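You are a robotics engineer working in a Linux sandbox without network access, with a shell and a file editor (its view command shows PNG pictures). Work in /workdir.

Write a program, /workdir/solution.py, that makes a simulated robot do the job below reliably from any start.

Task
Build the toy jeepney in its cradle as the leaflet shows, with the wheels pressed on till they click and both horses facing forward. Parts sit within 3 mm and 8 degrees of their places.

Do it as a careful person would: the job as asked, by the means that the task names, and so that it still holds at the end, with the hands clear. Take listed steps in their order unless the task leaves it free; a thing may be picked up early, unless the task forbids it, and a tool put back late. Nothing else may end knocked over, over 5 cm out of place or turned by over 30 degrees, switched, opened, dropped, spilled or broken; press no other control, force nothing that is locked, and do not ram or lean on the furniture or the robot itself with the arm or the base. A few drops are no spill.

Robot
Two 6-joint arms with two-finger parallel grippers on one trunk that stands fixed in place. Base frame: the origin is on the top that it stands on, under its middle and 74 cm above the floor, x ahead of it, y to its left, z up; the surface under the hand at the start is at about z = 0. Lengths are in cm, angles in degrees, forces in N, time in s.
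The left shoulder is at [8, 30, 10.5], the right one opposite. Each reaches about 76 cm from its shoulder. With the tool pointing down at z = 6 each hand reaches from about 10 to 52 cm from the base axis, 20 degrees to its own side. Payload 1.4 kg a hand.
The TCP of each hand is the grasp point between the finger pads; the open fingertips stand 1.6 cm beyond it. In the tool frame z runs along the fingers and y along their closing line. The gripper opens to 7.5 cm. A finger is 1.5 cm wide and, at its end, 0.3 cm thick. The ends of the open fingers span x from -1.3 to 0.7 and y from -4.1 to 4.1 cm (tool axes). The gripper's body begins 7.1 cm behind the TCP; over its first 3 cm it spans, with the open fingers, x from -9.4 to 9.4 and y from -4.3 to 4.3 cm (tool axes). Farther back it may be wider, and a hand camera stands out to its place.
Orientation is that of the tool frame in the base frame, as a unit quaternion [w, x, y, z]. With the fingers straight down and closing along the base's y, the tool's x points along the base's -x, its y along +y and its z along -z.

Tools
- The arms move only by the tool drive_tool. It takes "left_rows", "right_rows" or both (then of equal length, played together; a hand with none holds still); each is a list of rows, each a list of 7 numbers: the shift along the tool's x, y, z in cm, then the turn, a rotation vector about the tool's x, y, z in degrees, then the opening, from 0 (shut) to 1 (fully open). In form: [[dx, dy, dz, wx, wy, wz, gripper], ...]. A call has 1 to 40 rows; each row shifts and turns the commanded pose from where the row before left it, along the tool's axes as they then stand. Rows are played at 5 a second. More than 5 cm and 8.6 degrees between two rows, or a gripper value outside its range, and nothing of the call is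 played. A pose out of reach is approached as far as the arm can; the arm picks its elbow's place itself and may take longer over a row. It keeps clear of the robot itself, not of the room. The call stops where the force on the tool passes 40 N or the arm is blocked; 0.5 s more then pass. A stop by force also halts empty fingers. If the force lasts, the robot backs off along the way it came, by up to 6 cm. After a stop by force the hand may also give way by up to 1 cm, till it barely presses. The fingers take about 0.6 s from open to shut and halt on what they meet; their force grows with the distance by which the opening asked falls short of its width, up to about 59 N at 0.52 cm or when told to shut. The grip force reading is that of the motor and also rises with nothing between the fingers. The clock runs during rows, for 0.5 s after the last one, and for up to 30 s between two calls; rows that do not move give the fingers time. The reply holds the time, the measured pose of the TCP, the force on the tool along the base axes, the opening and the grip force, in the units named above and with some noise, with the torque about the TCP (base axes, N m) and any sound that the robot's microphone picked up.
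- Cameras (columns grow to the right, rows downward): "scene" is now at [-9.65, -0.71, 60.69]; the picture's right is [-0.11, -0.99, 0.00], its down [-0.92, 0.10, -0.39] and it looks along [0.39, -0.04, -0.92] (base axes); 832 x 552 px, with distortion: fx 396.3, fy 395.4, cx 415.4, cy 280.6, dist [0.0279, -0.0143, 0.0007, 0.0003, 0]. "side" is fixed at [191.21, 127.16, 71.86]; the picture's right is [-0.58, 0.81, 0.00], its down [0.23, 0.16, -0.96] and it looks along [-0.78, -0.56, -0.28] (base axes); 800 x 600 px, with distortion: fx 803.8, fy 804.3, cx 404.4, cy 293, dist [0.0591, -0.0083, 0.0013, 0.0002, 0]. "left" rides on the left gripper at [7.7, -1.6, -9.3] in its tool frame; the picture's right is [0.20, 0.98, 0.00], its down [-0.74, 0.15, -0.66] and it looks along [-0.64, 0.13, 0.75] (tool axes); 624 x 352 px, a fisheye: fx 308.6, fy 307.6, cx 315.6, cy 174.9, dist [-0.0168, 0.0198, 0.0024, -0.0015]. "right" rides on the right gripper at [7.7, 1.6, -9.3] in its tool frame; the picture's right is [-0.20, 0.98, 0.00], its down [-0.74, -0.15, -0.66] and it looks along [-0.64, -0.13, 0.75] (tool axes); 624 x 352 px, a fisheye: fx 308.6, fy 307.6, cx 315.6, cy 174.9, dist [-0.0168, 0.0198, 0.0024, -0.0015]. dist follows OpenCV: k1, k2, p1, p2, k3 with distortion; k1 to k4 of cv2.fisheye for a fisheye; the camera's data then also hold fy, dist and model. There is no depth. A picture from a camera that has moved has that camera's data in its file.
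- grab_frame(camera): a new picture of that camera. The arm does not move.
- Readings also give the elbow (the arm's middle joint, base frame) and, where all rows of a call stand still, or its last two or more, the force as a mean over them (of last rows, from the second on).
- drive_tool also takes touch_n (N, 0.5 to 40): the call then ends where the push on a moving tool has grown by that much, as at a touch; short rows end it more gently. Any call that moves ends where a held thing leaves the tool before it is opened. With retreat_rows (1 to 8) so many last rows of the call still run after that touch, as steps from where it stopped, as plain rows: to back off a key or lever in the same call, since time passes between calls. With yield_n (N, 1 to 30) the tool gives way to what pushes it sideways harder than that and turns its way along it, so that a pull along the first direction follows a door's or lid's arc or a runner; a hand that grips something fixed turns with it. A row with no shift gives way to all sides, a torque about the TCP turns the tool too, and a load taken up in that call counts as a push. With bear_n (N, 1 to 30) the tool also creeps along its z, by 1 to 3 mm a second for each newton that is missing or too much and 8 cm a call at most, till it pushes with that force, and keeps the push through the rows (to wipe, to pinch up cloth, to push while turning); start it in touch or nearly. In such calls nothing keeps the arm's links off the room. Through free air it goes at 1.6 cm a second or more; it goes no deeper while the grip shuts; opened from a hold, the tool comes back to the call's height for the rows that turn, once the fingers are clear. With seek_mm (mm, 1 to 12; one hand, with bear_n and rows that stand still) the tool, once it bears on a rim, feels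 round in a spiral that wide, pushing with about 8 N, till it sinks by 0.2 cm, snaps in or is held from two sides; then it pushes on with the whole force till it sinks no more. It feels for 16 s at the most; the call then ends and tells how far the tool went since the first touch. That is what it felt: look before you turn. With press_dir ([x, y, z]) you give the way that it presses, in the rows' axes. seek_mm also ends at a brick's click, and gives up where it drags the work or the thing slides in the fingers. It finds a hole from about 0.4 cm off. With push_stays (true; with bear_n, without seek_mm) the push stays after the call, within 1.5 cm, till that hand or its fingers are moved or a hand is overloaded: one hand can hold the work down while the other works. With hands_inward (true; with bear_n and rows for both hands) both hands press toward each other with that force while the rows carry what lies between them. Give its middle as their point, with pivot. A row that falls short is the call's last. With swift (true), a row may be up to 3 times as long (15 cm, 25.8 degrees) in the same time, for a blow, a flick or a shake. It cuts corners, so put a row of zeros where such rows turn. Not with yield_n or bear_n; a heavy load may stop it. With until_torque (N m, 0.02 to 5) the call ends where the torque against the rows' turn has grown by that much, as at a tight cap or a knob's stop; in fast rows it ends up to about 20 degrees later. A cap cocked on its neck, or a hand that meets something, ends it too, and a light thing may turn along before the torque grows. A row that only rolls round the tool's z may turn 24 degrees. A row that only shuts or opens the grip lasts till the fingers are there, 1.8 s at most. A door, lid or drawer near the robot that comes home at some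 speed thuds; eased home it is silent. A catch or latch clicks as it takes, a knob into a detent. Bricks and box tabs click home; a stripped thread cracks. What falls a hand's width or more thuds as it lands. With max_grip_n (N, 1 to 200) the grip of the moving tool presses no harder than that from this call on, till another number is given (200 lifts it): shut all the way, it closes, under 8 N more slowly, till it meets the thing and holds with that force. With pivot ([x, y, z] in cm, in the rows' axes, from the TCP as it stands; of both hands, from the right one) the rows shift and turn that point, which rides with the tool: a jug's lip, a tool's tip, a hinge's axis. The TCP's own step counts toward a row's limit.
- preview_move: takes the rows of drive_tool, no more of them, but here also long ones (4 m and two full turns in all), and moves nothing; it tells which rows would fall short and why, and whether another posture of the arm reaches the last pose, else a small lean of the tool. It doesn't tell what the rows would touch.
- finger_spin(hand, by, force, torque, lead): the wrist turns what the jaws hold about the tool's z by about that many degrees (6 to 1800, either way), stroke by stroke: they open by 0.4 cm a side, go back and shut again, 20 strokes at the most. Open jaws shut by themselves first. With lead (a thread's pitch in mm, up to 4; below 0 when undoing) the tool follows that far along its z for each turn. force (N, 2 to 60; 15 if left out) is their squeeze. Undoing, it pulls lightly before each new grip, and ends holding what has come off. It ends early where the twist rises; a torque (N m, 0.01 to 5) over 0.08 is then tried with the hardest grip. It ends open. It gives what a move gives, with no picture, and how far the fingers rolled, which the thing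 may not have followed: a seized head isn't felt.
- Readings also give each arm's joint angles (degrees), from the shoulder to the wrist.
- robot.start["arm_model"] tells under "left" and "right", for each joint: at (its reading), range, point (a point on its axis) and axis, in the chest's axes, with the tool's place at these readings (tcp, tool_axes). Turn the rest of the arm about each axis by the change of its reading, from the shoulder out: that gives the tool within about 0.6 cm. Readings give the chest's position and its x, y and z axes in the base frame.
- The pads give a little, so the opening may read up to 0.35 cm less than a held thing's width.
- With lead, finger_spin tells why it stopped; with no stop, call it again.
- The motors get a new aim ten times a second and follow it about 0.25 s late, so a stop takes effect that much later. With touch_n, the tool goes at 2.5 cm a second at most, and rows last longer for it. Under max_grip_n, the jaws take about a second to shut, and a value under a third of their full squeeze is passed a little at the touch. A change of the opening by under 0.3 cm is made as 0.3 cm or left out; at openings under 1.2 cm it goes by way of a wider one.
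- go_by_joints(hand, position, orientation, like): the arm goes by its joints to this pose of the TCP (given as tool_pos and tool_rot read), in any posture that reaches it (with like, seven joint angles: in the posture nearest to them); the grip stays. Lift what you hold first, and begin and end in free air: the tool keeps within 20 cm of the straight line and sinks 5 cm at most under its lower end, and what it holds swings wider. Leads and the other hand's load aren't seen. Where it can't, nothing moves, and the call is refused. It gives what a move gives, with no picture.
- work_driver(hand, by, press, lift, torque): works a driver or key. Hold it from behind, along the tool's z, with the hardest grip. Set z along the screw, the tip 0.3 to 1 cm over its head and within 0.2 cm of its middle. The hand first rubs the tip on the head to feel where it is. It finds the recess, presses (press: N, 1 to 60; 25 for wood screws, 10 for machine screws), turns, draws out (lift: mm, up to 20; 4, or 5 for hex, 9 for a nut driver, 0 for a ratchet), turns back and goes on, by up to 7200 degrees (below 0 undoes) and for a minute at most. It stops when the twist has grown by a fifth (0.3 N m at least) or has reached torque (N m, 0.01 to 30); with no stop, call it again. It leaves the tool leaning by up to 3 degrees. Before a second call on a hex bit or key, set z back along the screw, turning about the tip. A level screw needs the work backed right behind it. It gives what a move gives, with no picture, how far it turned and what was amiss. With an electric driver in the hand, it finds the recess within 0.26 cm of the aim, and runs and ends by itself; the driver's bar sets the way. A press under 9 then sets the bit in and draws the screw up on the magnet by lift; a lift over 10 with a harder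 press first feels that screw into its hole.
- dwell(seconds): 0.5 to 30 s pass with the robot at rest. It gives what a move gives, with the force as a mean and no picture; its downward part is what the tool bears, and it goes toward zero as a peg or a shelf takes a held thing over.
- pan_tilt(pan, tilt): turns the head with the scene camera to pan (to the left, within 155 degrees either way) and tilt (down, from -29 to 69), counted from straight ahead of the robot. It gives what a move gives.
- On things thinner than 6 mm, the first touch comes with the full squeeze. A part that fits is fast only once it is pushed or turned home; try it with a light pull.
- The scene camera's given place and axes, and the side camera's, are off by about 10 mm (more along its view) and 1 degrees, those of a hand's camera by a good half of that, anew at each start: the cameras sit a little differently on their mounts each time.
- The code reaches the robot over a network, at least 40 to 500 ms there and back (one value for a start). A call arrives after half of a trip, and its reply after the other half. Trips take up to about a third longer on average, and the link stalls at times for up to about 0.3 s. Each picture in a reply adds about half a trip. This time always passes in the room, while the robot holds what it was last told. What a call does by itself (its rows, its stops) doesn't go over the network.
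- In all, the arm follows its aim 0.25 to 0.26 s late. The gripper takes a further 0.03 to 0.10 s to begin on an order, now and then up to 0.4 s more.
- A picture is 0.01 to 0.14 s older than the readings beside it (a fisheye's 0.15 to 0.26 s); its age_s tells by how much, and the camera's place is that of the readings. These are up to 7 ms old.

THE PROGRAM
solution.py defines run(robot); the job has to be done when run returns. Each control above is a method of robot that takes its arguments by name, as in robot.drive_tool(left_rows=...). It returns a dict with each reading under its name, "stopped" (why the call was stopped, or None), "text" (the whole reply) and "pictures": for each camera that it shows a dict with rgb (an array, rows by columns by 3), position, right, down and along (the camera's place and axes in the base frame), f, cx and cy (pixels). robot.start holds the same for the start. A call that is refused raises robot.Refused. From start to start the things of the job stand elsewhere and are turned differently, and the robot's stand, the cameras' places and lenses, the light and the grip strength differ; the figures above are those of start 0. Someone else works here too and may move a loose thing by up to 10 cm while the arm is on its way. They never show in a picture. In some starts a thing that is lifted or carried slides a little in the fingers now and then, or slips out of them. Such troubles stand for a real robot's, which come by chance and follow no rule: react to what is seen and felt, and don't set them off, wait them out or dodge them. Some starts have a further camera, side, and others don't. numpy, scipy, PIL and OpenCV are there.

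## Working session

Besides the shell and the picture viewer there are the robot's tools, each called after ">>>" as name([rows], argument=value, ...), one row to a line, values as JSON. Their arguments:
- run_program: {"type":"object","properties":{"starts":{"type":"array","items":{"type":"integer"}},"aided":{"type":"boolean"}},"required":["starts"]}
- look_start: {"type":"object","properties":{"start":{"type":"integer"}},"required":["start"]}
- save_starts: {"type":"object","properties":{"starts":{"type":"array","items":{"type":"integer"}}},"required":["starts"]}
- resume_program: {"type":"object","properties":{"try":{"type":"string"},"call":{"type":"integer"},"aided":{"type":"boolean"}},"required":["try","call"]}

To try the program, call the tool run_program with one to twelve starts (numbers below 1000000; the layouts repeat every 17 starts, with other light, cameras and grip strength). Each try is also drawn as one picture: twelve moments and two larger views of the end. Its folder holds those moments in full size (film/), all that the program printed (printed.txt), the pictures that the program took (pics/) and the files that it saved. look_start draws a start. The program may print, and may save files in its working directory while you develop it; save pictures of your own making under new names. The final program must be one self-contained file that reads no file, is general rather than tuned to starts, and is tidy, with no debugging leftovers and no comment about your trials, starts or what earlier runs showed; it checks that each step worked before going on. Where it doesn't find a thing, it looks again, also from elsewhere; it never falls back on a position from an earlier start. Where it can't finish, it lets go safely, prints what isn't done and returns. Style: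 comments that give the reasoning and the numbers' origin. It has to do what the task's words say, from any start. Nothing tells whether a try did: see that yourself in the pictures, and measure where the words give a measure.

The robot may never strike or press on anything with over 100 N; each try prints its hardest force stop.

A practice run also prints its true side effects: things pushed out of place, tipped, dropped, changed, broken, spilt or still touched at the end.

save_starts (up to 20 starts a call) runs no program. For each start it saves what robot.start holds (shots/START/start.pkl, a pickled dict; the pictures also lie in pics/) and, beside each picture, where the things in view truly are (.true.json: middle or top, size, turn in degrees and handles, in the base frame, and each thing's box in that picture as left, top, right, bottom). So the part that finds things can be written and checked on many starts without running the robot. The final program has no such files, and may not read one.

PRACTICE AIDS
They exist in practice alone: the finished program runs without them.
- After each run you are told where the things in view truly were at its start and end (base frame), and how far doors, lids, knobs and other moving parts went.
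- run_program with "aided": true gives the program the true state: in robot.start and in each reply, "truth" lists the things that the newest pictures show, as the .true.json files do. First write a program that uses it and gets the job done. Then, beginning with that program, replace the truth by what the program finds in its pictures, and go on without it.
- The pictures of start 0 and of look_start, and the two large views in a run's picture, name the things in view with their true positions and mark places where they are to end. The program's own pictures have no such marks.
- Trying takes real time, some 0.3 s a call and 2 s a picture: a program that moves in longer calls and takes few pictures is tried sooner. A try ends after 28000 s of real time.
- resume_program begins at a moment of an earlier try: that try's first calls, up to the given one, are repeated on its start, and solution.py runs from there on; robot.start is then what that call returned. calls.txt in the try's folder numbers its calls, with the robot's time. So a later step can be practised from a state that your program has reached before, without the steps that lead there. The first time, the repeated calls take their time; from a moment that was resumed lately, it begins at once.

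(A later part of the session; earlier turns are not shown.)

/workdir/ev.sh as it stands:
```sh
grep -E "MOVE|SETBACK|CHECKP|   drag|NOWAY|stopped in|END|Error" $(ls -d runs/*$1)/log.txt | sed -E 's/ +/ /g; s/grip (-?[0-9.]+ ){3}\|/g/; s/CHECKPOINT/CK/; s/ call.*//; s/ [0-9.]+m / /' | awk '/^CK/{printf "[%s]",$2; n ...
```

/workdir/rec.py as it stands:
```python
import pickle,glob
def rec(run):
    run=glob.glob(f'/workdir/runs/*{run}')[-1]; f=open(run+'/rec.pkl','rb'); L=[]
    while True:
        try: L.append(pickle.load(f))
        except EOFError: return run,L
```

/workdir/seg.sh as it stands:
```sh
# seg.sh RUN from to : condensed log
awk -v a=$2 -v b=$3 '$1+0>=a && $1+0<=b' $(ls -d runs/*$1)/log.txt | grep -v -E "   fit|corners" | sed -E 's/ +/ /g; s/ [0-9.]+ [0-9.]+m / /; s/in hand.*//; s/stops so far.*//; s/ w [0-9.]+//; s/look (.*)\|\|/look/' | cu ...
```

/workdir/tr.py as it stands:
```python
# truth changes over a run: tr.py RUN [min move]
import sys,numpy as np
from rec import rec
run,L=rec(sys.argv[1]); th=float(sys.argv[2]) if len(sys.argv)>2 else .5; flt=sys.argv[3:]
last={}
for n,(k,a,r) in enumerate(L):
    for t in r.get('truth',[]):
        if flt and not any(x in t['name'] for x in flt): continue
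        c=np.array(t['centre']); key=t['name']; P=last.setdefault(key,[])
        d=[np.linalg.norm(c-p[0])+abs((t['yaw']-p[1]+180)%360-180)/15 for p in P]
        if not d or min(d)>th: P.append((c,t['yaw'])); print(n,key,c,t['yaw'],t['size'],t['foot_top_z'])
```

```bash
cd /workdir; export OMP_NUM_THREADS=1 OPENBLAS_NUM_THREADS=1; bash seg.sh 014_start84 255 271 170 | grep -v "l rows"; grep -A2 "LEFT windscreen" runs/014_start84/log.txt | head -3 | cut -c1-150; cat ov.py | head -30; python ov.py 014_start84 264 276 283 cols=1 x=3 c=180,0,330,130
```

```text
 257 gripped 0.6 of 0.66 off -0.08 -0.05 0.27 | 0.3 0.0 -0.0
 260 look true 8.1 15.2 5.2 yaw -5 err 0.06 -0.09 -0.15
 262 look true -4.3 -0.2 10.5 yaw 0 err 0.00 -0.03 -0.05
 264 look true -4.5 0.2 9.4 yaw 1 err 0.05 -0.07 -0.19
 267 hover -0.01 -0.03 1.07 | -0.1 0.0 0.2 
 268 peck 0.08 -0.01 0.48 | 0.2 -0.1 -0.2 aim 0.00 0.00 0.00 
 269 seated -0.02 0.21 0.40 | 1.1 0.1 -0.2 
 270 peck -0.04 0.20 0.54 | 0.7 -0.2 -0.1 aim -0.08 0.01 0.00 
 271 seated -0.06 0.19 0.41 | 0.6 0.0 -0.1 
 283  552.4  48.3m   LEFT windscreen -0.07 -0.01 -0.10 | 0.3 1.0 -0.4
 283  552.4  48.3m    corners 0.11 0.09 0.11 0.09 0.25 0.25 0.25 0.25 0.09 0.01
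CHECKPOINT 7 call 283
# overlays of looks: ov.py run n1 n2 ... [x=scale] [c=x,y,w,h] [raw] [cols=3]
from load import *
a=sys.argv[2:]; o=dict(x.split('=') for x in a if '=' in x); run=glob.glob(f'/workdir/runs/*{sys.argv[1]}')[-1]; ims=[]; ns=[x for x in a if x.isdigit()]
sc=float(o.get('x',1)); crop=eval(o['c']) if 'c' in o else None
for n in ns:
    im,lens,scene=pickle.load(open(f'{run}/o{int(n):04d}.pkl','rb')); lens.image=im
    ims.append(draw(None,Shot(None,None,None,lens),sc,crop,float(o.get('g',.75)),[] if 'raw' in a else [(Shape(s),T) for s,T in scene]))
mont(ims,int(o.get('cols',3)),ns)
```

View /workdir/v/m.jpg

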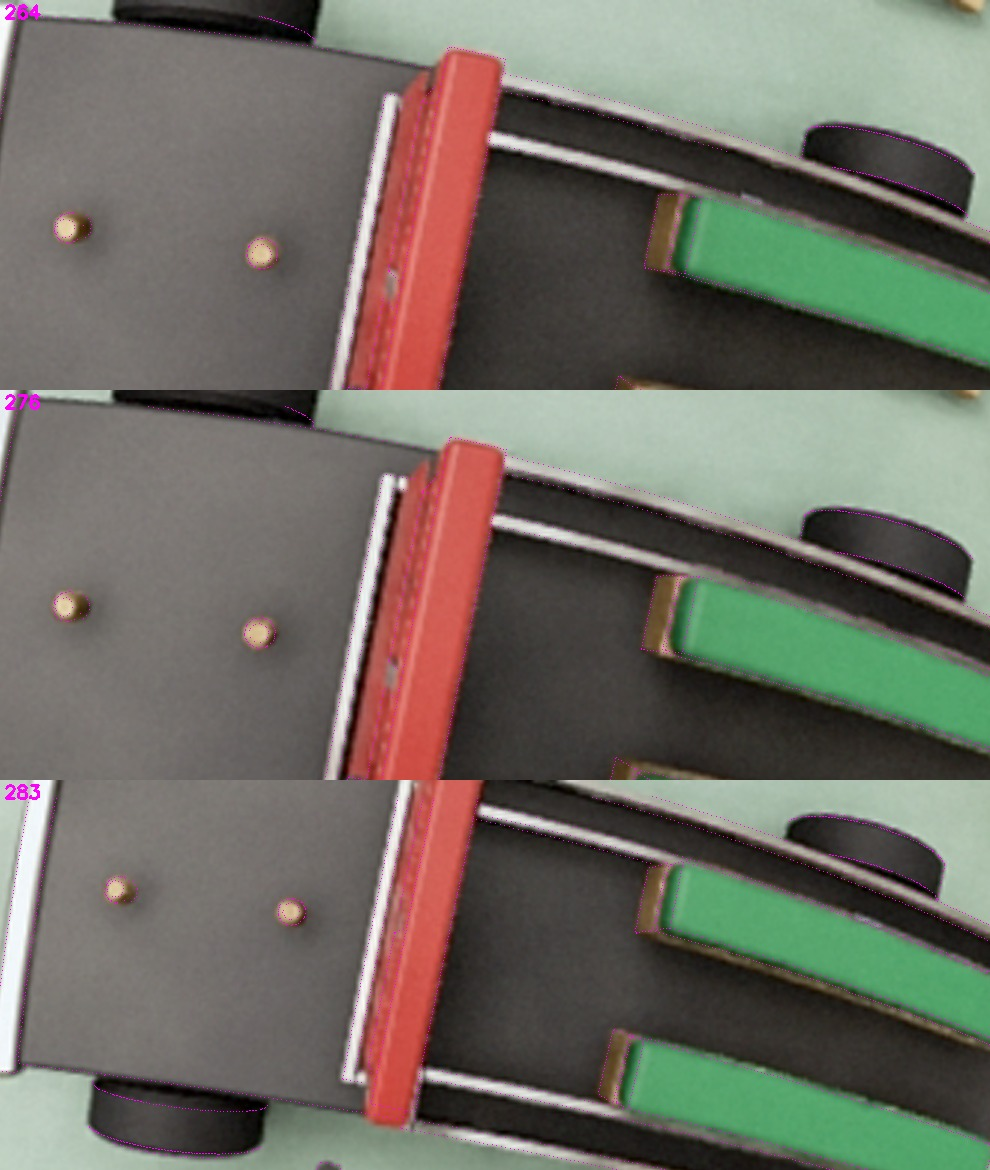

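```bash
cd /workdir; cat > pecks.py <<'E'
import glob,sys,collections
S=collections.defaultdict(list); SB=collections.Counter(); V=collections.defaultdict(list)
for d in sorted(glob.glob(f'runs/{sys.argv[1]}_*')):
    cur=None
    for l in open(d+'/log.txt'):
        w=l.split()
        if 'MOVE' in w: cur=[0,'',0] if w[-1] in('chassis','roof','bonnet') else None; k=w[4]; cur and S[k].append(cur)
        elif 'CHECKPOINT' in w: cur=None
        elif 'SETBACK' in w:
            SB[' '.join(w[4:])]+=1
            if cur and cur[0]: cur[1]='!'
        elif cur and 'peck' in w: cur[0]+=1
        elif cur and 'LEFT' in w: cur[2]+=1
for k,v in S.items(): print(k,' '.join(f'{a}{b}' for a,b,c in v if a),'| views',''.join(str(c) for a,b,c in v if c))
print(SB.most_common())
E
python pecks.py 014; cat src/f_world.py
```

```text
wheel 1 1 1 1 1 1 1 1 1 9 1 1 1 1 1 1 1 5 1 1 1 1 1 1 1 5 1 1 1 1 1 2 1 1 1 1 1 3 1 1 1 1 1 1 2 4 1 1 | views 
bench 1 2 1 1 1 1 1 1 1 1 2 1 1 1 1 1 1 1 1 1 1 1 1 1 | views 211111111111111111121111
windscreen 1 1 1 1 4 1 1 1 1 1 1 4 | views 111111111111
bonnet 1 2 1 1 1 1 1 15! 15! 3 1 1 2 2 | views 111111111111
panel 1 1 1 1 1 1 1 1 1 1 1 1 1 1! 1 1 1 1 1 1 1 1 1 1 1 | views 2111111111112311111112111
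roof 1 1 1 1 1 11! 1 1 1 1 1 2! 1 1! 15! 15! 1! 15! 11! | views 2222232222232333
sign 1 1 1 5 1 1 1 1 1 3 1 1 1 1 | views 11111111111111
horse 1 1 1 2 2 1 1 1 1 2 1 1 1 1 3 1 1 | views 11111111111121111
[('the bench sits in the fingers otherwise than planned', 6), ('there is no way to bring the roof to its place', 6), ('the bench is not where it was', 5), ('the roof does not sit right', 5), ('the wheel sits in the fingers otherwise than planned', 3), ('out of reach', 3), ('there is no way to bring the horse to its place', 3), ('the roof does not go into its place', 3), ('something is in the way of the wheel', 2), ('the roof is not where it was', 2), ('the bonnet does not go into its place', 2), ('the right board is not where it was', 1), ('the sign sits in the fingers otherwise than planned', 1), ('a part slipped out of the fingers', 1), ('the left board is not where it was', 1), ('the windscreen is not where it was', 1), ('the panel does not sit right', 1), ('the roof sits in the fingers otherwise than planned', 1)]


# ----------------------------------------------------------------------------------------------
# The world: which things there are, finding them in pictures, and following them.
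# ----------------------------------------------------------------------------------------------
Shot = collections.namedtuple("Shot", "hand q width view")

KEY_COLOUR = {"leaflet": PAPER, "chassis": BLACK, "left board": WOOD, "right board": WOOD, "roof": BLUE,
              "bonnet": RED, "bench": GREEN, "sign": CREAM, "wheel": BLACK, "panel": YELLOW, "windscreen": RED,
              "horse": CHROME}
LOOK_ALIKE_TURNED = ("bench", "sign", "panel", "windscreen")     # by half a turn about z
ON_TABLE = spread((2, 2, 0.03), (0.2, 0.2, 12))
MODEL_ERROR = np.diag(spread(0.015, 0.1) ** 2)      # what no number of pictures averages out
SIZE_ERROR = 0.04       # cm; blur swells or shrinks an outline, which passes for a change of distance
NUDGED = [spread((0.25, 0.25, 0.1), (1, 1, 2)), spread((1, 1, 0.3), (3, 3, 10))]
SLID = [spread((0.3, 0.02, 0.3), (0.5, 6, 0.5)), spread((0.8, 0.05, 0.8), (2, 20, 2))]
GOOD_SCORE = 0.35
# Plain shapes fit on scraps of other things, so they have to fit better to count as found.
SCORE_TO_FIND = collections.defaultdict(lambda: 0.42, sign=0.62, bench=0.5, leaflet=0.55)


def quaternion_pose(reading, name):
    return pose(Rotation.from_quat(np.roll(reading[name + "_tool_rot"], -1)).as_matrix(), reading[name + "_tool_pos"])


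class World:
    def __init__(self, start):
        self.belief, self.things, self.hands, self.fenced_off = Belief(), [], {}, []
        for name in ("left", "right"):
            hand = self.hands[name] = Hand(self.belief, start["arm_model"][name])
            picture = start["pictures"][name]
            axes = Rotation.from_matrix(np.c_[picture["right"], picture["down"], picture["along"]]).as_matrix()
            hand.name, hand.tints = name, []
            View(picture, hand.tints)
            hand.camera = Thing(self.belief, "camera")
            hand.camera.put(hand, inv(quaternion_pose(start, name)) @ pose(axes, picture["position"]), spread(0.5, 0.6))
        self.fixtures = [(POLE, np.eye(4))] + [(FOOT, shift(hand.links.foot)) for hand in self.hands.values()]

    def add(self, kind):
        self.things.append(Thing(self.belief, kind))
        return self.things[-1]

    def bodies(self, without=()):
        return self.fixtures + [(t.shape, t.pose) for t in self.things if t.known and t not in without]

    def obstacles(self, without=()):
        """A thing that is lost may well be about where it was, so that place is shunned too."""
        things = [t for t in self.things if t.placed and not any(link in without for link in t.chain)]
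        return self.fixtures + self.fenced_off + [(t.shape, t.pose) for t in things]

    def on_table(self, places, margin):
        """The table surely spans the outline round all that stands on it."""
        corners = np.vstack([apply(T, shape.skin) for shape, T in self.bodies()])
        outline = cv2.convexHull(corners[corners[:, 2] < 1.5, :2].astype(np.float32))
        return np.array([cv2.pointPolygonTest(outline, (float(x), float(y)), True) > margin for x, y, _ in places])

    def scene(self, hand, without=()):
        """All that the hand's camera may see, in its frame."""
        to_camera, mount = inv(hand.camera.pose), inv(hand.camera.local)
        own = [(SLIDES, mount)] + [(hand.shape, mount)] * (hand not in without)
        return own + [(shape, to_camera @ T) for shape, T in self.bodies(without)]

    def match(self, shot, thing, more_doubt=0):
        shot.hand.stand_at(shot.q, shot.width)
        T, rows = self.belief.between(shot.hand.camera, thing)
        cov = self.belief.doubt(rows) + MODEL_ERROR + more_doubt
        sight = (thing.shape.centre - inv(T)[:3, 3]) * SIZE_ERROR / thing.shape.radius
        cov[:3, :3] += np.outer(sight, sight)
        scene = [(thing.shape, T)] + self.scene(shot.hand, [thing])
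        match = Match(shot.view, scene, cov)
        match.rows, match.cov, match.scene = rows, cov, scene
        return match

    def track(self, shot, thing, match=None):
        """Corrects the belief by this picture. True if the thing is where it should be, False if
        it is not, None if the picture can't tell."""
        match = match or self.match(shot, thing)
        found = bool(match.score > GOOD_SCORE and match.surprise < 6)
        trace("track", self, shot, thing, match, found)
        if found:
            self.belief.learn(match.rows, match.cov, match.step, match.info)
            return True
        # A board that has been moved still covers most of its old place; its long edges decide.
        if thing in self.hands.values() or not match.length:
            return None
        gone = match.length > 250 if thing.kind.endswith("board") else presence(shot.view, match.scene) < 0.5
        return False if gone else None

    def follow(self, shot, thing):
        """Tracks a thing that may have been nudged, or may have slid in the fingers. It takes a good
        view to make out that the chassis has moved in its cradle."""
        match = self.match(shot, thing)
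        if match.length > 250 * (thing.kind == "chassis") and (match.score < 0.55 or match.surprise > 4):
            sigmas = SLID if isinstance(thing.holder, Hand) else NUDGED
            if thing.kind.endswith("board"):        # it stays level
                sigmas = [sigma * (1, 1, 0, 0, 0, 1) for sigma in sigmas]
            score, k = max((self.match(shot, thing, thing.noise(sigma)).score, k) for k, sigma in enumerate(sigmas))
            if score > max(0.45, match.score + (0.12 if match.surprise < 4 else -0.02)):
                thing.loosen(sigmas[k])
                match = None
        return self.track(shot, thing, match)

    def clearness(self, shot, thing):
        """The length (px) of the thing's edges that the picture should show."""
        shot.hand.stand_at(shot.q, shot.width)
        scene = [(thing.shape, inv(shot.hand.camera.pose) @ thing.pose)] + self.scene(shot.hand, [thing])
        return Edges(shot.view, scene, 3, most=60).length

    def track_in(self, shots, thing):
        """Tracks a thing through the clearest of these pictures."""
        for shot in sorted(shots, key=lambda shot: -self.clearness(shot, thing))[:4]:
            self.track(shot, thing)

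    def read_sign(self, shot, sign):
        """Whether the sign's word can be read; if it stands on its head, the belief is set right."""
        shot.hand.stand_at(shot.q, shot.width)
        upright, inverted = lettering(shot.view, inv(shot.hand.camera.pose) @ sign.pose)
        legible = max(upright, inverted) > 0.62 and abs(upright - inverted) > 0.1
        trace("read", upright, inverted)
        if legible and inverted > upright:
            sign.turn(pose(rot([np.pi, 0, 0]), 2 * sign.shape.centre))
        return legible

    def blobs(self, shot, thing):
        """Patches of the thing's colour that nothing known accounts for: (merit, place on the table)."""
        hand, view, stride = shot.hand, shot.view, 2
        hand.stand_at(shot.q, shot.width)
        camera, classes = hand.camera.pose, view.classes[0][::stride, ::stride]
        colour = KEY_COLOUR[thing.kind]
        mask = classes[..., TABLE] < 100 if colour == CHROME else classes[..., colour] > 150
        if colour in (YELLOW, CREAM):
            mask &= classes[..., colour] > classes[..., WOOD]
        pixels = np.c_[columns, rows] * stride
        rays = view.rays(pixels)
        down = -(rays @ camera[2, :3])
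        distance = (camera[2, 3] - thing.shape.centre[2]) / np.maximum(down, 1e-3)
        places = apply(camera, rays * distance[:, None])
        keep = np.flatnonzero(view.shows(pixels) & (np.linalg.norm(places[:, :2] - (25, 20), axis=1) < 85))
        expected = cast(self.scene(hand, [thing]), rays[keep])[2]
        taken = keep[(expected != TABLE) & ((expected != WOOD) | (colour in (WOOD, CHROME)))]
        known = np.zeros(mask.shape, np.uint8)      # with a rim, since known things are a little off
        known[rows[taken], columns[taken]] = 1
        keep = keep[cv2.dilate(known, np.ones((3, 3)))[rows[keep], columns[keep]] == 0]
        mask = np.zeros(mask.shape, np.uint8)
        mask[rows[keep], columns[keep]] = 1
        labels = cv2.connectedComponents(cv2.dilate(mask, np.ones((3, 3))))[1][rows[keep], columns[keep]]
        sides = np.sort(thing.shape.hi.max(0) - thing.shape.lo.min(0))
        for label in np.flatnonzero(np.bincount(labels) > 5):
            i = keep[labels == label]
            share = (distance[i] ** 2).sum() * (stride / view.focal[0]) ** 2 / (sides[1] * sides[2])
            if 0.08 < share < 2.5:
                yield np.sqrt(len(i)) * min(share, 0.8, 0.8 / share), np.median(places[i, :2], axis=0)

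    def fit_at(self, shot, thing, shape, place, rests):
        """The best match for a thing that lies near `place` in one of these ways, turned anyhow."""
        shot.hand.stand_at(shot.q, shot.width)
        others, rng, tries = self.scene(shot.hand, [thing]), np.random.default_rng(0), []
        (camera, by_camera), loose = shot.hand.camera.locate(), max(0.8, shape.radius / 5)
        for rest in rests:
            half_turn = thing.kind in LOOK_ALIKE_TURNED and rest[2, 2] > 0.9
            for yaw in np.arange(0, 180 if half_turn else 360, 30) * DEG:
                T = flat(*place, yaw) @ rest
                own = adjoint(pose(T[:3, :3].T))
                cov = own @ np.diag(spread((loose, loose, 0.1), (1, 1, 12)) ** 2) @ own.T
                cov += self.belief.doubt(adjoint(inv(T) @ camera) @ by_camera)
                step, merit, _ = rough_step(shot.view, [(shape, inv(camera) @ T)] + others, cov, rng)
                tries.append((merit, inv(camera) @ T @ twist(step), cov, rest))
        matches = []
        for _, T, cov, rest in sorted(tries, key=lambda t: -t[0])[:4]:
            match = Match(shot.view, [(shape, T)] + others, cov / 3)
            T = camera @ match.pose @ inv(rest)
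            eye, middle = camera[:3, 3], camera[:3] @ match.pose @ [*shape.centre, 1]
            middle = eye + (middle - eye) * (eye[2] - apply(rest, shape.centre)[2]) / (eye[2] - middle[2])
            match.shot, match.lying = shot, flat(*middle[:2], yaw_of(T)) @ rest
            matches.append(match)
        return max(matches, key=lambda match: match.evidence)

    def find(self, thing, shots, rests, shape=None, where=None):
        """Searches the pictures for a thing that lies on the table, at places that `where` allows.
        Gives the score of the find, or 0."""
        thing.lost = True
        blobs = [(merit, k, place) for k, shot in enumerate(shots) for merit, place in self.blobs(shot, thing)
                 if where is None or where(place)]
        matches = []
        for _, k, place in sorted(blobs, key=lambda blob: -blob[0])[:8]:
            matches.append(self.fit_at(shots[k], thing, shape or thing.shape, place, rests))
            trace("fit", self, shots[k], thing, matches[-1], place)
            if sum(match.score > 0.5 for match in matches) > 1:
                break
        matches = [match for match in matches if match.score > SCORE_TO_FIND[thing.kind] and match.evidence > 1]
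        best = max(matches, key=lambda match: match.evidence, default=None)
        if best is None:
            return 0
        thing.put(None, best.lying, ON_TABLE)
        best.shot.hand.stand_at(best.shot.q, best.shot.width)
        T, rows = self.belief.between(best.shot.hand.camera, thing)
        cov, info = self.belief.doubt(rows) + MODEL_ERROR, best.info / 4
        step = np.linalg.solve(np.linalg.inv(cov) + info, info @ untwist(inv(T) @ best.pose))
        self.belief.learn(rows, cov, step, info)
        return best.score
```

```bash
cd /workdir; grep -H "SETBACK" runs/014_*/log.txt | sed -E 's/runs.014_start//; s/.log.txt//; s/ +/ /g; s/ [0-9.]+ [0-9.]+m SETBACK//' | grep -v "^84\|no way" | cut -c1-90
```

```text
68: 87 the wheel sits in the fingers otherwise than planned
68: 183 something is in the way of the wheel
68: 218 something is in the way of the wheel
68: 250 the bench sits in the fingers otherwise than planned
68: 354 the right board is not where it was
70: 372 the sign sits in the fingers otherwise than planned
70: 428 out of reach
71: 176 out of reach
71: 182 the bench is not where it was
71: 193 the bench is not where it was
71: 227 out of reach
71: 300 a part slipped out of the fingers
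72: 136 the bench sits in the fingers otherwise than planned
72: 381 the left board is not where it was
76: 336 the roof does not sit right
77: 67 the wheel sits in the fingers otherwise than planned
77: 201 the windscreen is not where it was
77: 308 the panel does not sit right
77: 355 the roof is not where it was
78: 134 the bench sits in the fingers otherwise than planned
78: 166 the bench is not where it was
78: 250 the bonnet does not go into its place
78: 282 the bonnet does not go into its place
78: 384 the roof is not where it was
79: 130 the bench is not where it was
81: 151 the bench sits in the fingers otherwise than planned
81: 202 the bench sits in the fingers otherwise than planned
81: 346 the roof does not sit right
82: 159 the bench sits in the fingers otherwise than planned
82: 315 the roof sits in the fingers otherwise than planned
```

```bash
cd /workdir; export OMP_NUM_THREADS=1 OPENBLAS_NUM_THREADS=1; bash ev.sh 014_start78 | sed -n '9,24p' | cut -c1-120; bash seg.sh 014_start78 205 262 170 | grep -v "l rows" | head -48;  python tr.py 014_start78 0.3 bonnet bench | awk '$1>200 && $1<310' | cut -c1-80 | head -20
```

```text
 143 324.0 MOVE bench left cost 0.7 g 180.0 0.0 -0.0 skew 0 0 0 to chassis
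[5] 164 370.0 MOVE bench left cost 5.9 g 0.0 160.0 0.0 skew 7 0 -3 to chassis
 166 377.2 SETBACK the bench is not where it was
 169 385.0 MOVE bench left cost 1.7 g 0.0 160.0 0.0 skew 0 0 0 to chassis
[6] 190 424.3 MOVE windscreen left cost 0.6 g -122.0 122.0 10.7 skew 0 0 0 to chassis
[7] 207 456.9 MOVE bonnet left cost 0.8 g 0.0 170.0 0.0 skew 0 0 0 to chassis
 250 543.4 SETBACK the bonnet does not go into its place
 250 543.4 MOVE bonnet left cost 4.1 g -0.1 170.1 0.2 skew -0 170 0 to chassis
 282 604.8 SETBACK the bonnet does not go into its place
 282 604.8 MOVE bonnet left cost 5.2 g -0.1 170.1 0.2 skew -0 170 0 to table
 292 628.9 MOVE bonnet left cost 2.6 g 0.0 170.0 0.0 skew 0 0 0 to chassis
[8] 316 672.9 MOVE panel left cost 0.1 g 0.0 170.0 0.0 skew 0 0 0 to chassis
[9] 336 710.5 MOVE panel left cost 0.1 g 0.0 170.0 0.0 skew 0 0 0 to chassis
[10] 358 749.7 MOVE roof right cost 5.2 g 0.0 180.0 0.0 skew 0 0 0 to table
 379 797.1 MOVE roof left cost 0.2 g 0.0 170.0 0.0 skew 0 0 0 to chassis
 384 811.6 SETBACK the roof is not where it was
 205 seated -0.02 0.00 0.06 | 0.0 -0.1 0.1 
 205 seated -0.02 0.00 0.06 | 0.0 -0.1 0.1 
 207 look true -4.4 0.1 7.9 yaw 0 err 0.01 -0.07 -0.06
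 207 LEFT windscreen 0.02 -0.04 -0.02 | -0.7 -0.2 -0.3
 207 MOVE bonnet left cost 0.8 grip -2.25 0.00 3.17 | 0.0 170.0 0.0 skew 0 0 0 to chassis
 209 look true -9.3 38.4 2.0 yaw 112 err -0.17 -0.21 0.01
 211 look true -9.3 38.4 2.0 yaw 112 err -0.17 -0.20 0.01
 213 look true -9.3 38.4 2.0 yaw 112 err -0.18 -0.20 0.02
 216 gripped 5.54 of 5.46 off -0.02 0.04 0.08 | -0.1 0.4 -0.1
 218 look true -9.3 38.5 3.2 yaw 112 err -0.13 -0.29 0.11
 220 look true -8.8 -0.1 9.6 yaw 0 err -0.15 -0.03 -0.06
 222 look true -8.8 0.1 8.0 yaw -1 err -0.16 -0.07 -0.09
 224 hover -0.02 -0.03 1.12 | -0.2 0.1 -0.1 
 225 peck 0.07 0.07 0.65 | -0.1 -0.3 0.2 aim 0.00 0.00 0.00 
 226 seated 0.07 0.07 0.65 | -0.1 -0.3 0.2 
 227 peck 0.07 -0.02 0.86 | -0.2 -0.6 0.2 aim -0.09 -0.04 -0.00 
 228 peck -0.01 -0.09 0.89 | -0.2 -0.2 -0.3 aim -0.16 -0.02 -0.00 
 230 look true -8.8 0.1 8.5 yaw -1 err -0.15 -0.04 -0.10
 231 peck -0.14 -0.08 0.89 | -0.3 -0.3 -0.3 aim -0.18 0.02 -0.00 
 232 peck -0.19 0.17 0.78 | 0.2 -0.0 0.0 aim -0.09 0.15 0.00 
 233 peck 0.31 0.06 0.87 | 0.2 -0.0 -0.2 aim 0.31 0.01 0.00 
 235 look true -8.6 0.4 8.4 yaw 0 err -0.16 -0.02 -0.05
 236 peck -0.04 0.26 0.83 | 0.2 0.1 0.0 aim -0.00 0.19 0.00 
 237 peck -0.30 -0.04 0.86 | 0.1 -0.0 -0.2 aim -0.31 -0.01 -0.00 
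 238 peck 0.21 -0.19 0.83 | -0.0 -0.0 0.2 aim 0.22 -0.18 0.00 
 240 look true -8.7 -0.1 8.4 yaw 0 err -0.10 -0.07 -0.05
 241 peck -0.04 -0.30 0.77 | -0.0 0.1 0.3 aim -0.04 -0.29 -0.00 
 242 peck 0.31 0.02 0.74 | -0.1 0.1 0.5 aim 0.30 -0.03 0.00 
 243 peck -0.30 -0.05 0.81 | -0.0 -0.2 0.2 aim -0.20 -0.16 -0.00 
 245 look true -8.9 -0.0 8.2 yaw -1 err -0.13 -0.06 -0.03
 246 peck -0.16 -0.20 0.75 | 0.0 -0.1 -0.3 aim -0.18 -0.19 -0.00 
 247 peck 0.15 -0.27 0.80 | -0.1 0.0 -0.2 aim 0.15 -0.27 -0.00 
 248 peck 0.21 -0.12 0.75 | -0.1 -0.1 -0.1 aim 0.26 -0.12 0.00 
 250 look true -8.8 -0.0 8.4 yaw -1 err -0.16 -0.10 -0.09
 250 SETBACK the bonnet does not go into its place
 250 MOVE bonnet left cost 4.1 grip -2.31 0.00 3.12 | -0.1 170.1 0.2 skew -0 170 0 to chassis
 252 look true -8.9 0.1 9.6 yaw -1 err -0.16 -0.07 -0.05
 254 look true -8.9 0.1 8.1 yaw 0 err -0.10 -0.05 -0.06
 256 hover 0.09 0.01 1.10 | 0.0 -0.5 -0.0 
 257 peck 0.06 -0.08 0.59 | -0.1 -0.1 -0.1 aim 0.00 0.00 0.00 
 258 seated 0.06 -0.08 0.59 | -0.1 -0.1 -0.1 
 259 peck -0.09 -0.06 0.80 | -0.1 -0.0 -0.0 aim -0.08 0.03 -0.00 
 260 peck 0.02 0.12 0.73 | -0.1 0.1 0.2 aim 0.05 0.11 0.00 
 262 look true -8.5 0.1 8.3 yaw -1 err -0.11 -0.10 -0.09
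217 toy bonnet [21.1 73.3  3.2] 113.0 [7.2, 11.2, 4.0] [1.2, 5.3]
219 toy bonnet [22.3 34.7  9.6] 1.0 [7.2, 11.2, 4.0] [7.5, 11.7]
221 toy bonnet [22.3 34.9  8. ] 0.0 [7.2, 11.2, 4.0] [6.0, 10.0]
225 toy bonnet [22.4 35.   7.5] 1.0 [7.2, 11.2, 4.0] [5.4, 9.5]
229 toy bonnet [22.3 34.9  8.5] 0.0 [7.2, 11.2, 4.0] [6.4, 10.5]
231 toy bonnet [22.2 34.9  7.7] 0.0 [7.2, 11.2, 4.0] [5.7, 9.8]
232 toy bonnet [22.1 35.1  7.6] 1.0 [7.2, 11.2, 4.0] [5.6, 9.6]
233 toy bonnet [22.6 35.   7.7] 0.0 [7.2, 11.2, 4.0] [5.7, 9.7]
234 toy bonnet [22.5 35.2  8.4] 1.0 [7.2, 11.2, 4.0] [6.4, 10.4]
239 toy bonnet [22.4 34.7  8.4] 1.0 [7.2, 11.2, 4.0] [6.4, 10.4]
241 toy bonnet [22.3 34.6  7.6] 1.0 [7.2, 11.2, 4.0] [5.6, 9.6]
248 toy bonnet [22.6 34.7  7.6] 0.0 [7.2, 11.2, 4.0] [5.6, 9.6]
261 toy bonnet [22.6 35.   8.3] 0.0 [7.2, 11.2, 4.0] [6.2, 10.3]
283 toy bonnet [36.2 -2.1  4.9] 0.0 [7.2, 11.2, 4.0] [2.8, 6.9]
285 toy bonnet [36.7 -1.9  3.2] 1.0 [7.2, 11.2, 4.0] [1.2, 5.2]
286 toy bonnet [36.7 -1.9  2.8] 0.0 [7.2, 11.2, 4.0] [0.8, 4.8]
287 toy bonnet [36.6 -1.8  2.4] 0.0 [7.2, 11.2, 4.0] [0.4, 4.5]
289 toy bonnet [36.7 -1.9  2. ] 0.0 [7.2, 11.2, 4.0] [0.0, 4.0]
304 toy bonnet [22.1 34.9 11.9] 1.0 [7.2, 11.2, 4.0] [9.8, 14.0]
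```

```bash
cd /workdir; export OMP_NUM_THREADS=1 OPENBLAS_NUM_THREADS=1; bash seg.sh 014_start78 222 237 120 | grep "l rows";  bash seg.sh 014_start78 304 316 120 | grep -v "l rows"; python - <<'E'
from rec import rec
run,L=rec('014_start78')
for n in [224,225,226,227,228,231,232,233,236,237,238,309,310,311,312,313,314]:
    print(n,[(t['name'][-6:],t['centre'],t['yaw'],t['foot_top_z']) for t in L[n][2].get('truth',[]) if any(k in t['name'] for k in('bonnet','chassis'))])
E
python ov.py 014_start78 222 230 cols=1 x=2 c=100,0,500,220
```

```text
 223 l rows 2 lag -0.23 0.13 -0.08 | 0.4 -0.4 0.1 F -2 -2 -3 
 224 l rows 2 lag -0.25 0.15 -0.06 | 0.2 -0.4 0.1 F -1 -1 -3 
 225 l rows 7 lag -0.14 0.08 0.22 | 0.1 -0.2 0.2 F 2 -1 4 
 226 l rows 3 lag -0.02 0.01 0.52 | -0.0 0.1 0.4 F 1 -0 5 
 227 l rows 8 lag -0.00 0.09 0.40 | -0.1 0.3 0.3 F 0 1 1 
 228 l rows 8 lag 0.08 0.16 0.43 | -0.2 0.1 -0.0 F -1 2 1 
 229 l rows 3 lag 0.10 0.11 0.38 | -0.1 0.2 0.1 F 2 0 -1 
 231 l rows 8 lag 0.03 0.20 0.43 | -0.4 0.3 -0.1 F 1 0 1 
 232 l rows 8 lag -0.10 0.16 0.36 | -0.1 0.2 -0.0 F 2 0 1 
 233 l rows 8 lag -0.04 0.11 0.43 | -0.0 0.3 -0.2 F 2 2 1 
 234 l rows 3 lag 0.08 0.03 0.29 | 0.2 0.3 0.1 F 0 -1 0 
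 236 l rows 8 lag -0.08 0.08 0.41 | 0.1 0.2 -0.1 F 2 1 1 
 237 l rows 8 lag -0.05 0.13 0.43 | 0.0 0.2 -0.3 F 1 1 1 
 305 look true -9.0 0.1 11.9 yaw 0 err -0.21 -0.12 -0.02
 307 look true -8.7 0.1 8.1 yaw -1 err -0.12 -0.10 -0.05
 308 hover 0.04 0.01 1.12 | -0.2 -0.0 0.1 
 309 peck -0.15 -0.02 0.59 | -0.2 0.1 -0.3 aim 0.00 0.00 0.00 
 310 peck -0.09 0.01 0.55 | 0.2 0.3 -0.4 aim 0.07 0.01 0.00 
 311 peck -0.09 0.08 0.40 | -0.1 0.5 -0.1 aim 0.12 0.01 0.00 
 312 seated 0.02 -0.05 -0.02 | -0.2 0.4 -0.2 
 314 seated 0.08 -0.01 0.01 | -0.3 0.1 0.5 
 316 look true -8.7 0.1 6.8 yaw 0 err -0.14 -0.10 -0.04
 316 LEFT bonnet 0.02 -0.04 -0.02 | 0.1 -0.1 0.3
 316 MOVE panel left cost 0.1 grip -0.25 0.00 5.87 | 0.0 170.0 0.0 skew 0 0 0 to chassis
224 [('bonnet', [22.4, 34.9, 7.9], 0.0, [5.9, 10.0]), ('hassis', [31.1, 35.0, 3.8], 1.0, [2.0, 5.6])]
225 [('bonnet', [22.4, 35.0, 7.5], 1.0, [5.4, 9.5]), ('hassis', [31.1, 35.0, 3.8], 1.0, [2.0, 5.6])]
226 [('bonnet', [22.4, 35.0, 7.5], 1.0, [5.4, 9.5]), ('hassis', [31.1, 35.0, 3.8], 1.0, [2.0, 5.6])]
227 [('bonnet', [22.4, 34.9, 7.7], 1.0, [5.6, 9.8]), ('hassis', [31.1, 35.0, 3.8], 1.0, [2.0, 5.6])]
228 [('bonnet', [22.3, 34.9, 7.7], 1.0, [5.7, 9.8]), ('hassis', [31.1, 35.0, 3.8], 1.0, [2.0, 5.6])]
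231 [('bonnet', [22.2, 34.9, 7.7], 0.0, [5.7, 9.8]), ('hassis', [31.1, 35.0, 3.8], 1.0, [2.0, 5.6])]
232 [('bonnet', [22.1, 35.1, 7.6], 1.0, [5.6, 9.6]), ('hassis', [31.1, 35.0, 3.8], 1.0, [2.0, 5.6])]
233 [('bonnet', [22.6, 35.0, 7.7], 0.0, [5.7, 9.7]), ('hassis', [31.1, 35.0, 3.8], 1.0, [2.0, 5.6])]
236 [('bonnet', [22.3, 35.2, 7.7], 1.0, [5.7, 9.7]), ('hassis', [31.1, 35.0, 3.8], 1.0, [2.0, 5.6])]
237 [('bonnet', [22.0, 34.9, 7.7], 1.0, [5.7, 9.7]), ('hassis', [31.1, 35.0, 3.8], 1.0, [2.0, 5.6])]
238 [('bonnet', [22.5, 34.8, 7.7], 1.0, [5.6, 9.7]), ('hassis', [31.1, 35.0, 3.8], 1.0, [2.0, 5.6])]
309 [('bonnet', [22.3, 34.9, 7.5], 0.0, [5.5, 9.5]), ('hassis', [31.1, 35.0, 3.8], 1.0, [2.0, 5.6])]
310 [('bonnet', [22.3, 34.9, 7.4], 0.0, [5.4, 9.5]), ('hassis', [31.1, 35.0, 3.8], 1.0, [2.0, 5.6])]
311 [('bonnet', [22.3, 34.9, 7.3], 0.0, [5.2, 9.3]), ('hassis', [31.1, 35.0, 3.8], 1.0, [2.0, 5.6])]
312 [('bonnet', [22.4, 34.9, 6.8], 0.0, [4.8, 8.9]), ('hassis', [31.1, 35.0, 3.8], 1.0, [2.0, 5.6])]
313 [('bonnet', [22.4, 34.9, 6.8], 1.0, [4.8, 8.9]), ('hassis', [31.1, 35.0, 3.8], 1.0, [2.0, 5.6])]
314 [('bonnet', [22.4, 34.9, 6.8], 1.0, [4.8, 8.9]), ('hassis', [31.1, 35.0, 3.8], 1.0, [2.0, 5.6])]
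```

View /workdir/v/m.jpg

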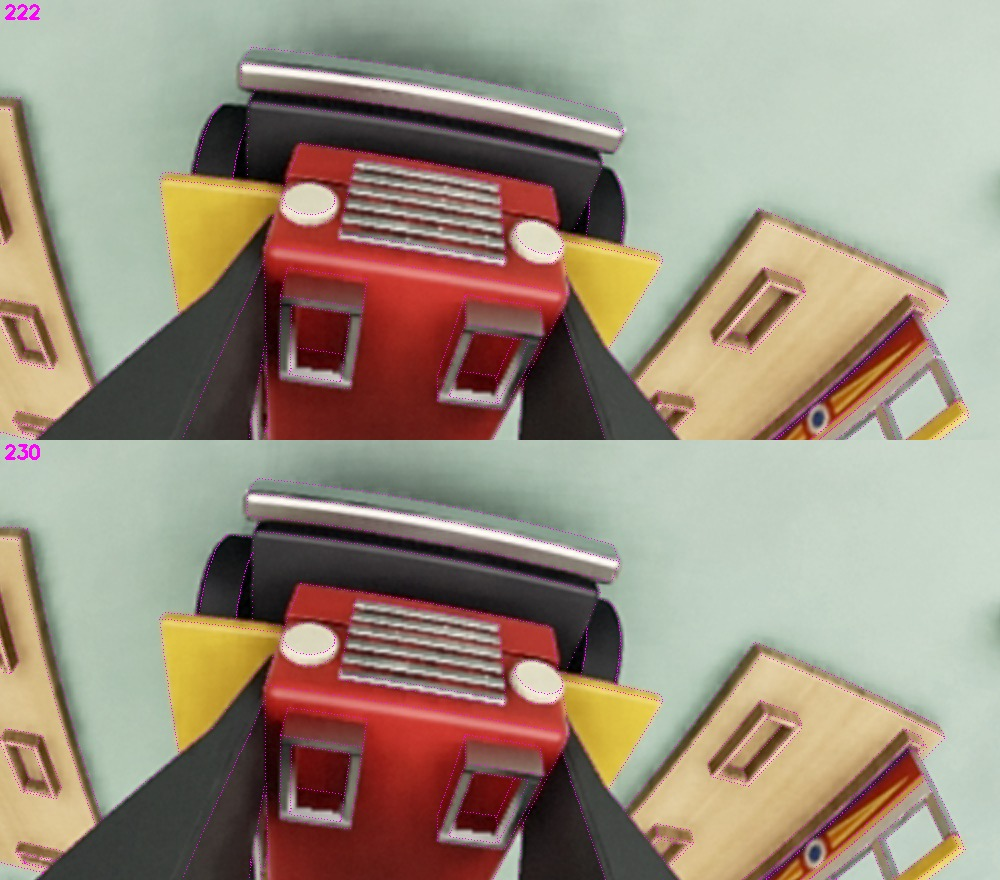

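```bash
cd /workdir; export OMP_NUM_THREADS=1 OPENBLAS_NUM_THREADS=1; python - <<'E'
from rec import rec
import numpy as np
np.set_printoptions(precision=2,suppress=True,linewidth=170)
run,L=rec('014_start78')
for n in [225,226,227,229]:
    k,a,r=L[n]; print(n,r['left_tool_pos'],r['left_joint angles']); print(np.array(a['left_rows'])[:,:6].T)
print('\n'.join(l[:250] for l in L[226][2]['text'].split('\n') if not l.startswith(('right','truth','chest','head'))))
E
bash seg.sh 014_start78 250 262 120 | grep "l rows"; bash seg.sh 014_start78 304 316 120 | grep "l rows"
```

```text
225 [20.18, 35.12, 8.53] [-18.6, -26.7, 0.0, 133.0, 64.3, 87.1, -15.3]
[[ 0.    0.03  0.03  0.03  0.03  0.03  0.  ]
 [ 0.    0.    0.    0.    0.    0.    0.  ]
 [ 0.    0.15  0.15  0.15  0.15  0.15  0.  ]
 [ 0.   -0.04 -0.04 -0.04 -0.04 -0.04  0.  ]
 [ 0.   -0.02 -0.02 -0.02 -0.02 -0.02  0.  ]
 [ 0.   -0.01 -0.01 -0.01 -0.01 -0.01  0.  ]]
226 [20.18, 35.12, 8.53] [-18.7, -26.7, 0.0, 133.0, 64.3, 87.1, -15.3]
[[ 0.06  0.06  0.  ]
 [-0.04 -0.04  0.  ]
 [ 0.15  0.15  0.  ]
 [-0.05 -0.05  0.  ]
 [ 0.13  0.13  0.  ]
 [ 0.09  0.09  0.  ]]
227 [20.16, 35.03, 8.73] [-18.6, -27.2, 0.0, 132.8, 64.6, 87.0, -15.2]
[[-0.29  0.15  0.03  0.03  0.03  0.03  0.03  0.  ]
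 [ 0.11 -0.11  0.    0.    0.    0.    0.    0.  ]
 [-1.08 -0.04  0.16  0.16  0.16  0.16  0.16  0.  ]
 [ 0.15 -0.1   0.    0.    0.    0.    0.    0.  ]
 [-0.4   0.27  0.    0.    0.    0.    0.    0.  ]
 [-0.27  0.19 -0.   -0.   -0.   -0.   -0.    0.  ]]
229 [20.04, 35.09, 9.53] [-18.6, -27.1, 0.0, 131.0, 66.7, 87.2, -15.5]
[[-0.2   0.16  0.  ]
 [-0.03  0.09  0.  ]
 [-0.77 -0.03  0.  ]
 [ 0.13 -0.25  0.  ]
 [-0.08  0.15  0.  ]
 [ 0.12 -0.24  0.  ]]
clock: 494.4
left_tool_pos: [20.18, 35.12, 8.53]
left_tool_rot: [0.086, -0.027, 0.996, 0.0]
left_ft_force: [0.7, -0.2, 4.9]
left_torque: [0.06, -0.05, 0.04]
left_width: 5.54
left_grip_force: 54.1
left_joint angles: [-18.7, -26.7, 0.0, 133.0, 64.3, 87.1, -15.3]
left_elbow: [-3.39, 26.8, 34.11]
left joints allow a turn about the tool's z of: [100.0, 0.0]
 251 l rows 2 lag -0.10 0.01 0.18 | 0.1 0.2 0.1 F -1 -1 -4 
 253 l rows 4 lag -0.20 0.06 0.32 | 0.3 0.4 -0.0 F -0 0 2 
 255 l rows 2 lag -0.23 -0.00 0.21 | -0.0 -0.1 0.1 F -2 -1 -2 
 256 l rows 2 lag -0.17 -0.01 0.18 | -0.0 0.4 0.0 F 2 2 -1 
 257 l rows 7 lag -0.08 0.05 0.41 | -0.1 0.6 -0.1 F -2 0 5 
 258 l rows 3 lag 0.03 0.13 0.72 | -0.2 0.7 -0.2 F -1 0 4 
 259 l rows 8 lag -0.09 0.10 0.62 | -0.1 0.5 -0.0 F 2 1 0 
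 260 l rows 8 lag -0.12 0.05 0.57 | -0.2 0.4 0.2 F 3 0 0 
 261 l rows 3 lag -0.09 0.04 0.44 | -0.1 0.6 -0.2 F -2 0 -3 
 304 l rows 15 lag -0.18 0.00 0.55 | 0.1 0.8 0.1 F -1 0 -0 
 306 l rows 8 lag -0.12 0.10 0.66 | 0.0 0.8 0.2 F 0 0 0 
 308 l rows 2 lag -0.08 0.07 0.68 | -0.2 0.9 0.2 F -1 -0 1 
 309 l rows 7 lag -0.20 0.08 0.93 | -0.4 0.8 -0.0 F -2 1 15 
 310 l rows 8 lag -0.28 0.09 0.91 | -0.2 0.5 -0.3 F -1 1 12 
 311 l rows 8 lag -0.41 0.00 0.76 | -0.3 0.1 -0.1 F -2 -1 6 
 312 l rows 3 lag -0.52 0.06 0.67 | -0.5 -0.3 -0.3 F -1 1 5 
 313 l rows 2 lag -0.57 0.14 0.57 | -0.2 -0.5 -0.4 F 1 2 2 
 314 l rows 2 lag -0.63 0.12 0.51 | -0.5 -0.6 0.2 F -2 -2 -2 
 315 l rows 8 lag -0.20 -0.05 0.50 | -0.0 0.7 0.4 F -2 -2 -3 
```

```bash
cd /workdir; bash seg.sh 014_start68 112 171 120 | grep -v "l rows" | head -50; bash seg.sh 014_start68 171 186 130 | tail -9
```

```text
 112 look true 7.0 7.2 3.7 yaw 188 err -0.04 0.09 -0.02
 114 look true 7.2 6.5 3.0 yaw 187 err -0.01 0.05 0.01
 117 hover -0.16 1.34 -0.10 | 0.1 0.3 0.1 
 118 peck -0.04 0.71 -0.05 | 0.3 -0.0 0.1 aim 0.00 0.00 0.00 
 119 press 10 -0.24 0.91 -0.14 -0.24 0.34 1.63 0.44
 120 press 16 -0.73 1.42 -0.16 -0.15 0.65 1.51 1.05
 123 look hand 0.78/0.4/703, chassis 0.65/3.3/1399, wheel 1.01/1.2/184, wheel 0.93/1.6/120, sign 0.47/0.5/178 
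 126 look hand 0.82/0.2/917 
 128 look left board 0.57/1.0/835, hand 0.69/0.3/897, chassis 0.63/1.7/968, wheel 0.69/0.6/291, left board 0.66/0.3/422,
 130 look hand 0.72/0.3/916, chassis 0.62/1.4/973, wheel 0.70/0.6/284, bonnet 0.77/1.3/204, sign 0.94/0.5/33 
 132 look hand 0.77/0.3/910, chassis 0.71/0.9/607, wheel 0.94/1.0/124, wheel 0.96/0.6/57, sign 0.68/0.8/179 
 134 look left board 0.72/0.9/509, hand 0.76/0.2/894, chassis 0.58/0.6/998, wheel 0.68/0.7/142, left board 0.48/0.9/687,
 136 look hand 0.78/0.2/889, chassis 0.74/0.6/918, wheel 0.93/0.9/99, sign 0.76/0.4/128 
 138 look left board 0.66/0.8/529, hand 0.70/0.4/861, chassis 0.58/1.5/578, left board 0.57/0.9/639, bench 0.82/1.2/414,
 140 look hand 0.72/0.3/821, chassis 0.67/0.8/1399, wheel 0.61/0.6/335, wheel 0.64/1.5/228, sign 0.77/0.8/178 
 142 r rows 19 lag -0.25 -0.05 -0.07 | -0.1 -0.3 -0.1 F 1 -1 2 
 143 look hand 0.67/0.2/848, chassis 0.39/2.0/1250, right board 0.70/1.2/468 
 144 r rows 19 lag -0.00 -0.01 -0.10 | -0.4 0.5 -0.6 F 0 2 -4 
 146 look hand 0.81/0.2/900, chassis 0.70/1.6/1714, wheel 1.05/0.8/103, right board 0.55/1.0/44, sign 0.58/0.3/95 
 148 look hand 0.87/0.3/891, bonnet 0.56/0.7/651 
 150 look hand 0.87/0.3/915, bonnet! 0.31/0.8/646 
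 152 r rows 21 lag -0.19 0.07 -0.08 | 0.1 0.1 -0.2 F -1 1 2 
 153 look hand 0.65/0.3/863, chassis 0.48/1.6/1762 
 154 r rows 21 lag -0.05 -0.20 -0.01 | 0.1 -0.1 -0.4 F -0 -1 -0 
 155 look hand 0.75/0.6/766, chassis 0.68/0.8/258 
 156 r rows 40 lag 0.20 0.06 -0.15 | -0.1 -0.1 0.2 F -0 1 -1 
 157 r rows 2 lag 0.02 0.10 -0.11 | -0.1 -0.1 0.4 F 1 2 -3 
 159 look hand 0.49/0.4/860, chassis 0.57/0.8/649, sign 0.41/0.8/166 
 161 look left board 0.66/1.3/265, hand 0.65/0.3/852, chassis 0.53/0.9/831, left board 0.56/1.3/887, bench 0.82/0.8/259,
 163 r rows 38 lag -0.07 -0.24 0.26 | 0.2 -0.3 -0.8 F -1 -0 2 
 164 look hand 0.61/0.5/855 
 165 r rows 37 lag -0.03 0.03 -0.14 | 0.0 -0.2 0.4 F 0 -2 3 
 167 look hand 0.45/0.3/874, chassis 0.61/0.8/999, wheel 0.63/2.0/296, sign 0.37/1.1/168 
 169 look hand 0.78/0.3/914, chassis 0.61/1.9/666, wheel 0.92/1.2/91, sign! 0.33/1.2/131 
 171 look hand 0.58/0.3/920, chassis 0.73/1.9/476 
 171 MOVE wheel left cost 0.5 grip 0.00 0.05 0.90 | -127.3 127.3 0.0 skew 0 0 0 to chassis
 180 l rows 5 lag -1.02 -4.38 4.48 | 3.9 6.2 11.5 F 0 -3 1 
 181 l rows 5 lag -1.02 -6.72 6.62 | 5.8 9.3 17.2 F -0 -2 0 
 182 l rows 9 lag -0.53 -9.29 10.91 | 7.8 12.5 22.9 F -0 -3 0 
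 183 l rows 4 lag 0.19 -11.59 10.60 | 9.7 15.6 28.7 F 0 -2 1 
 183 SETBACK something is in the way of the wheel
 183 MOVE wheel left cost 4.5 grip 0.00 0.05 0.90 | -127.3 127.3 0.0 skew 0 0 0 to chassis
 184 l rows 6 lag -0.28 -11.46 10.77 | 10.1 15.6 28.5 F -2 6 -3 
 185 look true -8.2 -17.8 3.0 yaw 184 err -0.04 0.09 0.04
 186 l rows 17 lag -1.31 -1.09 2.02 | 1.3 2.7 4.9 F 0 1 2 
```

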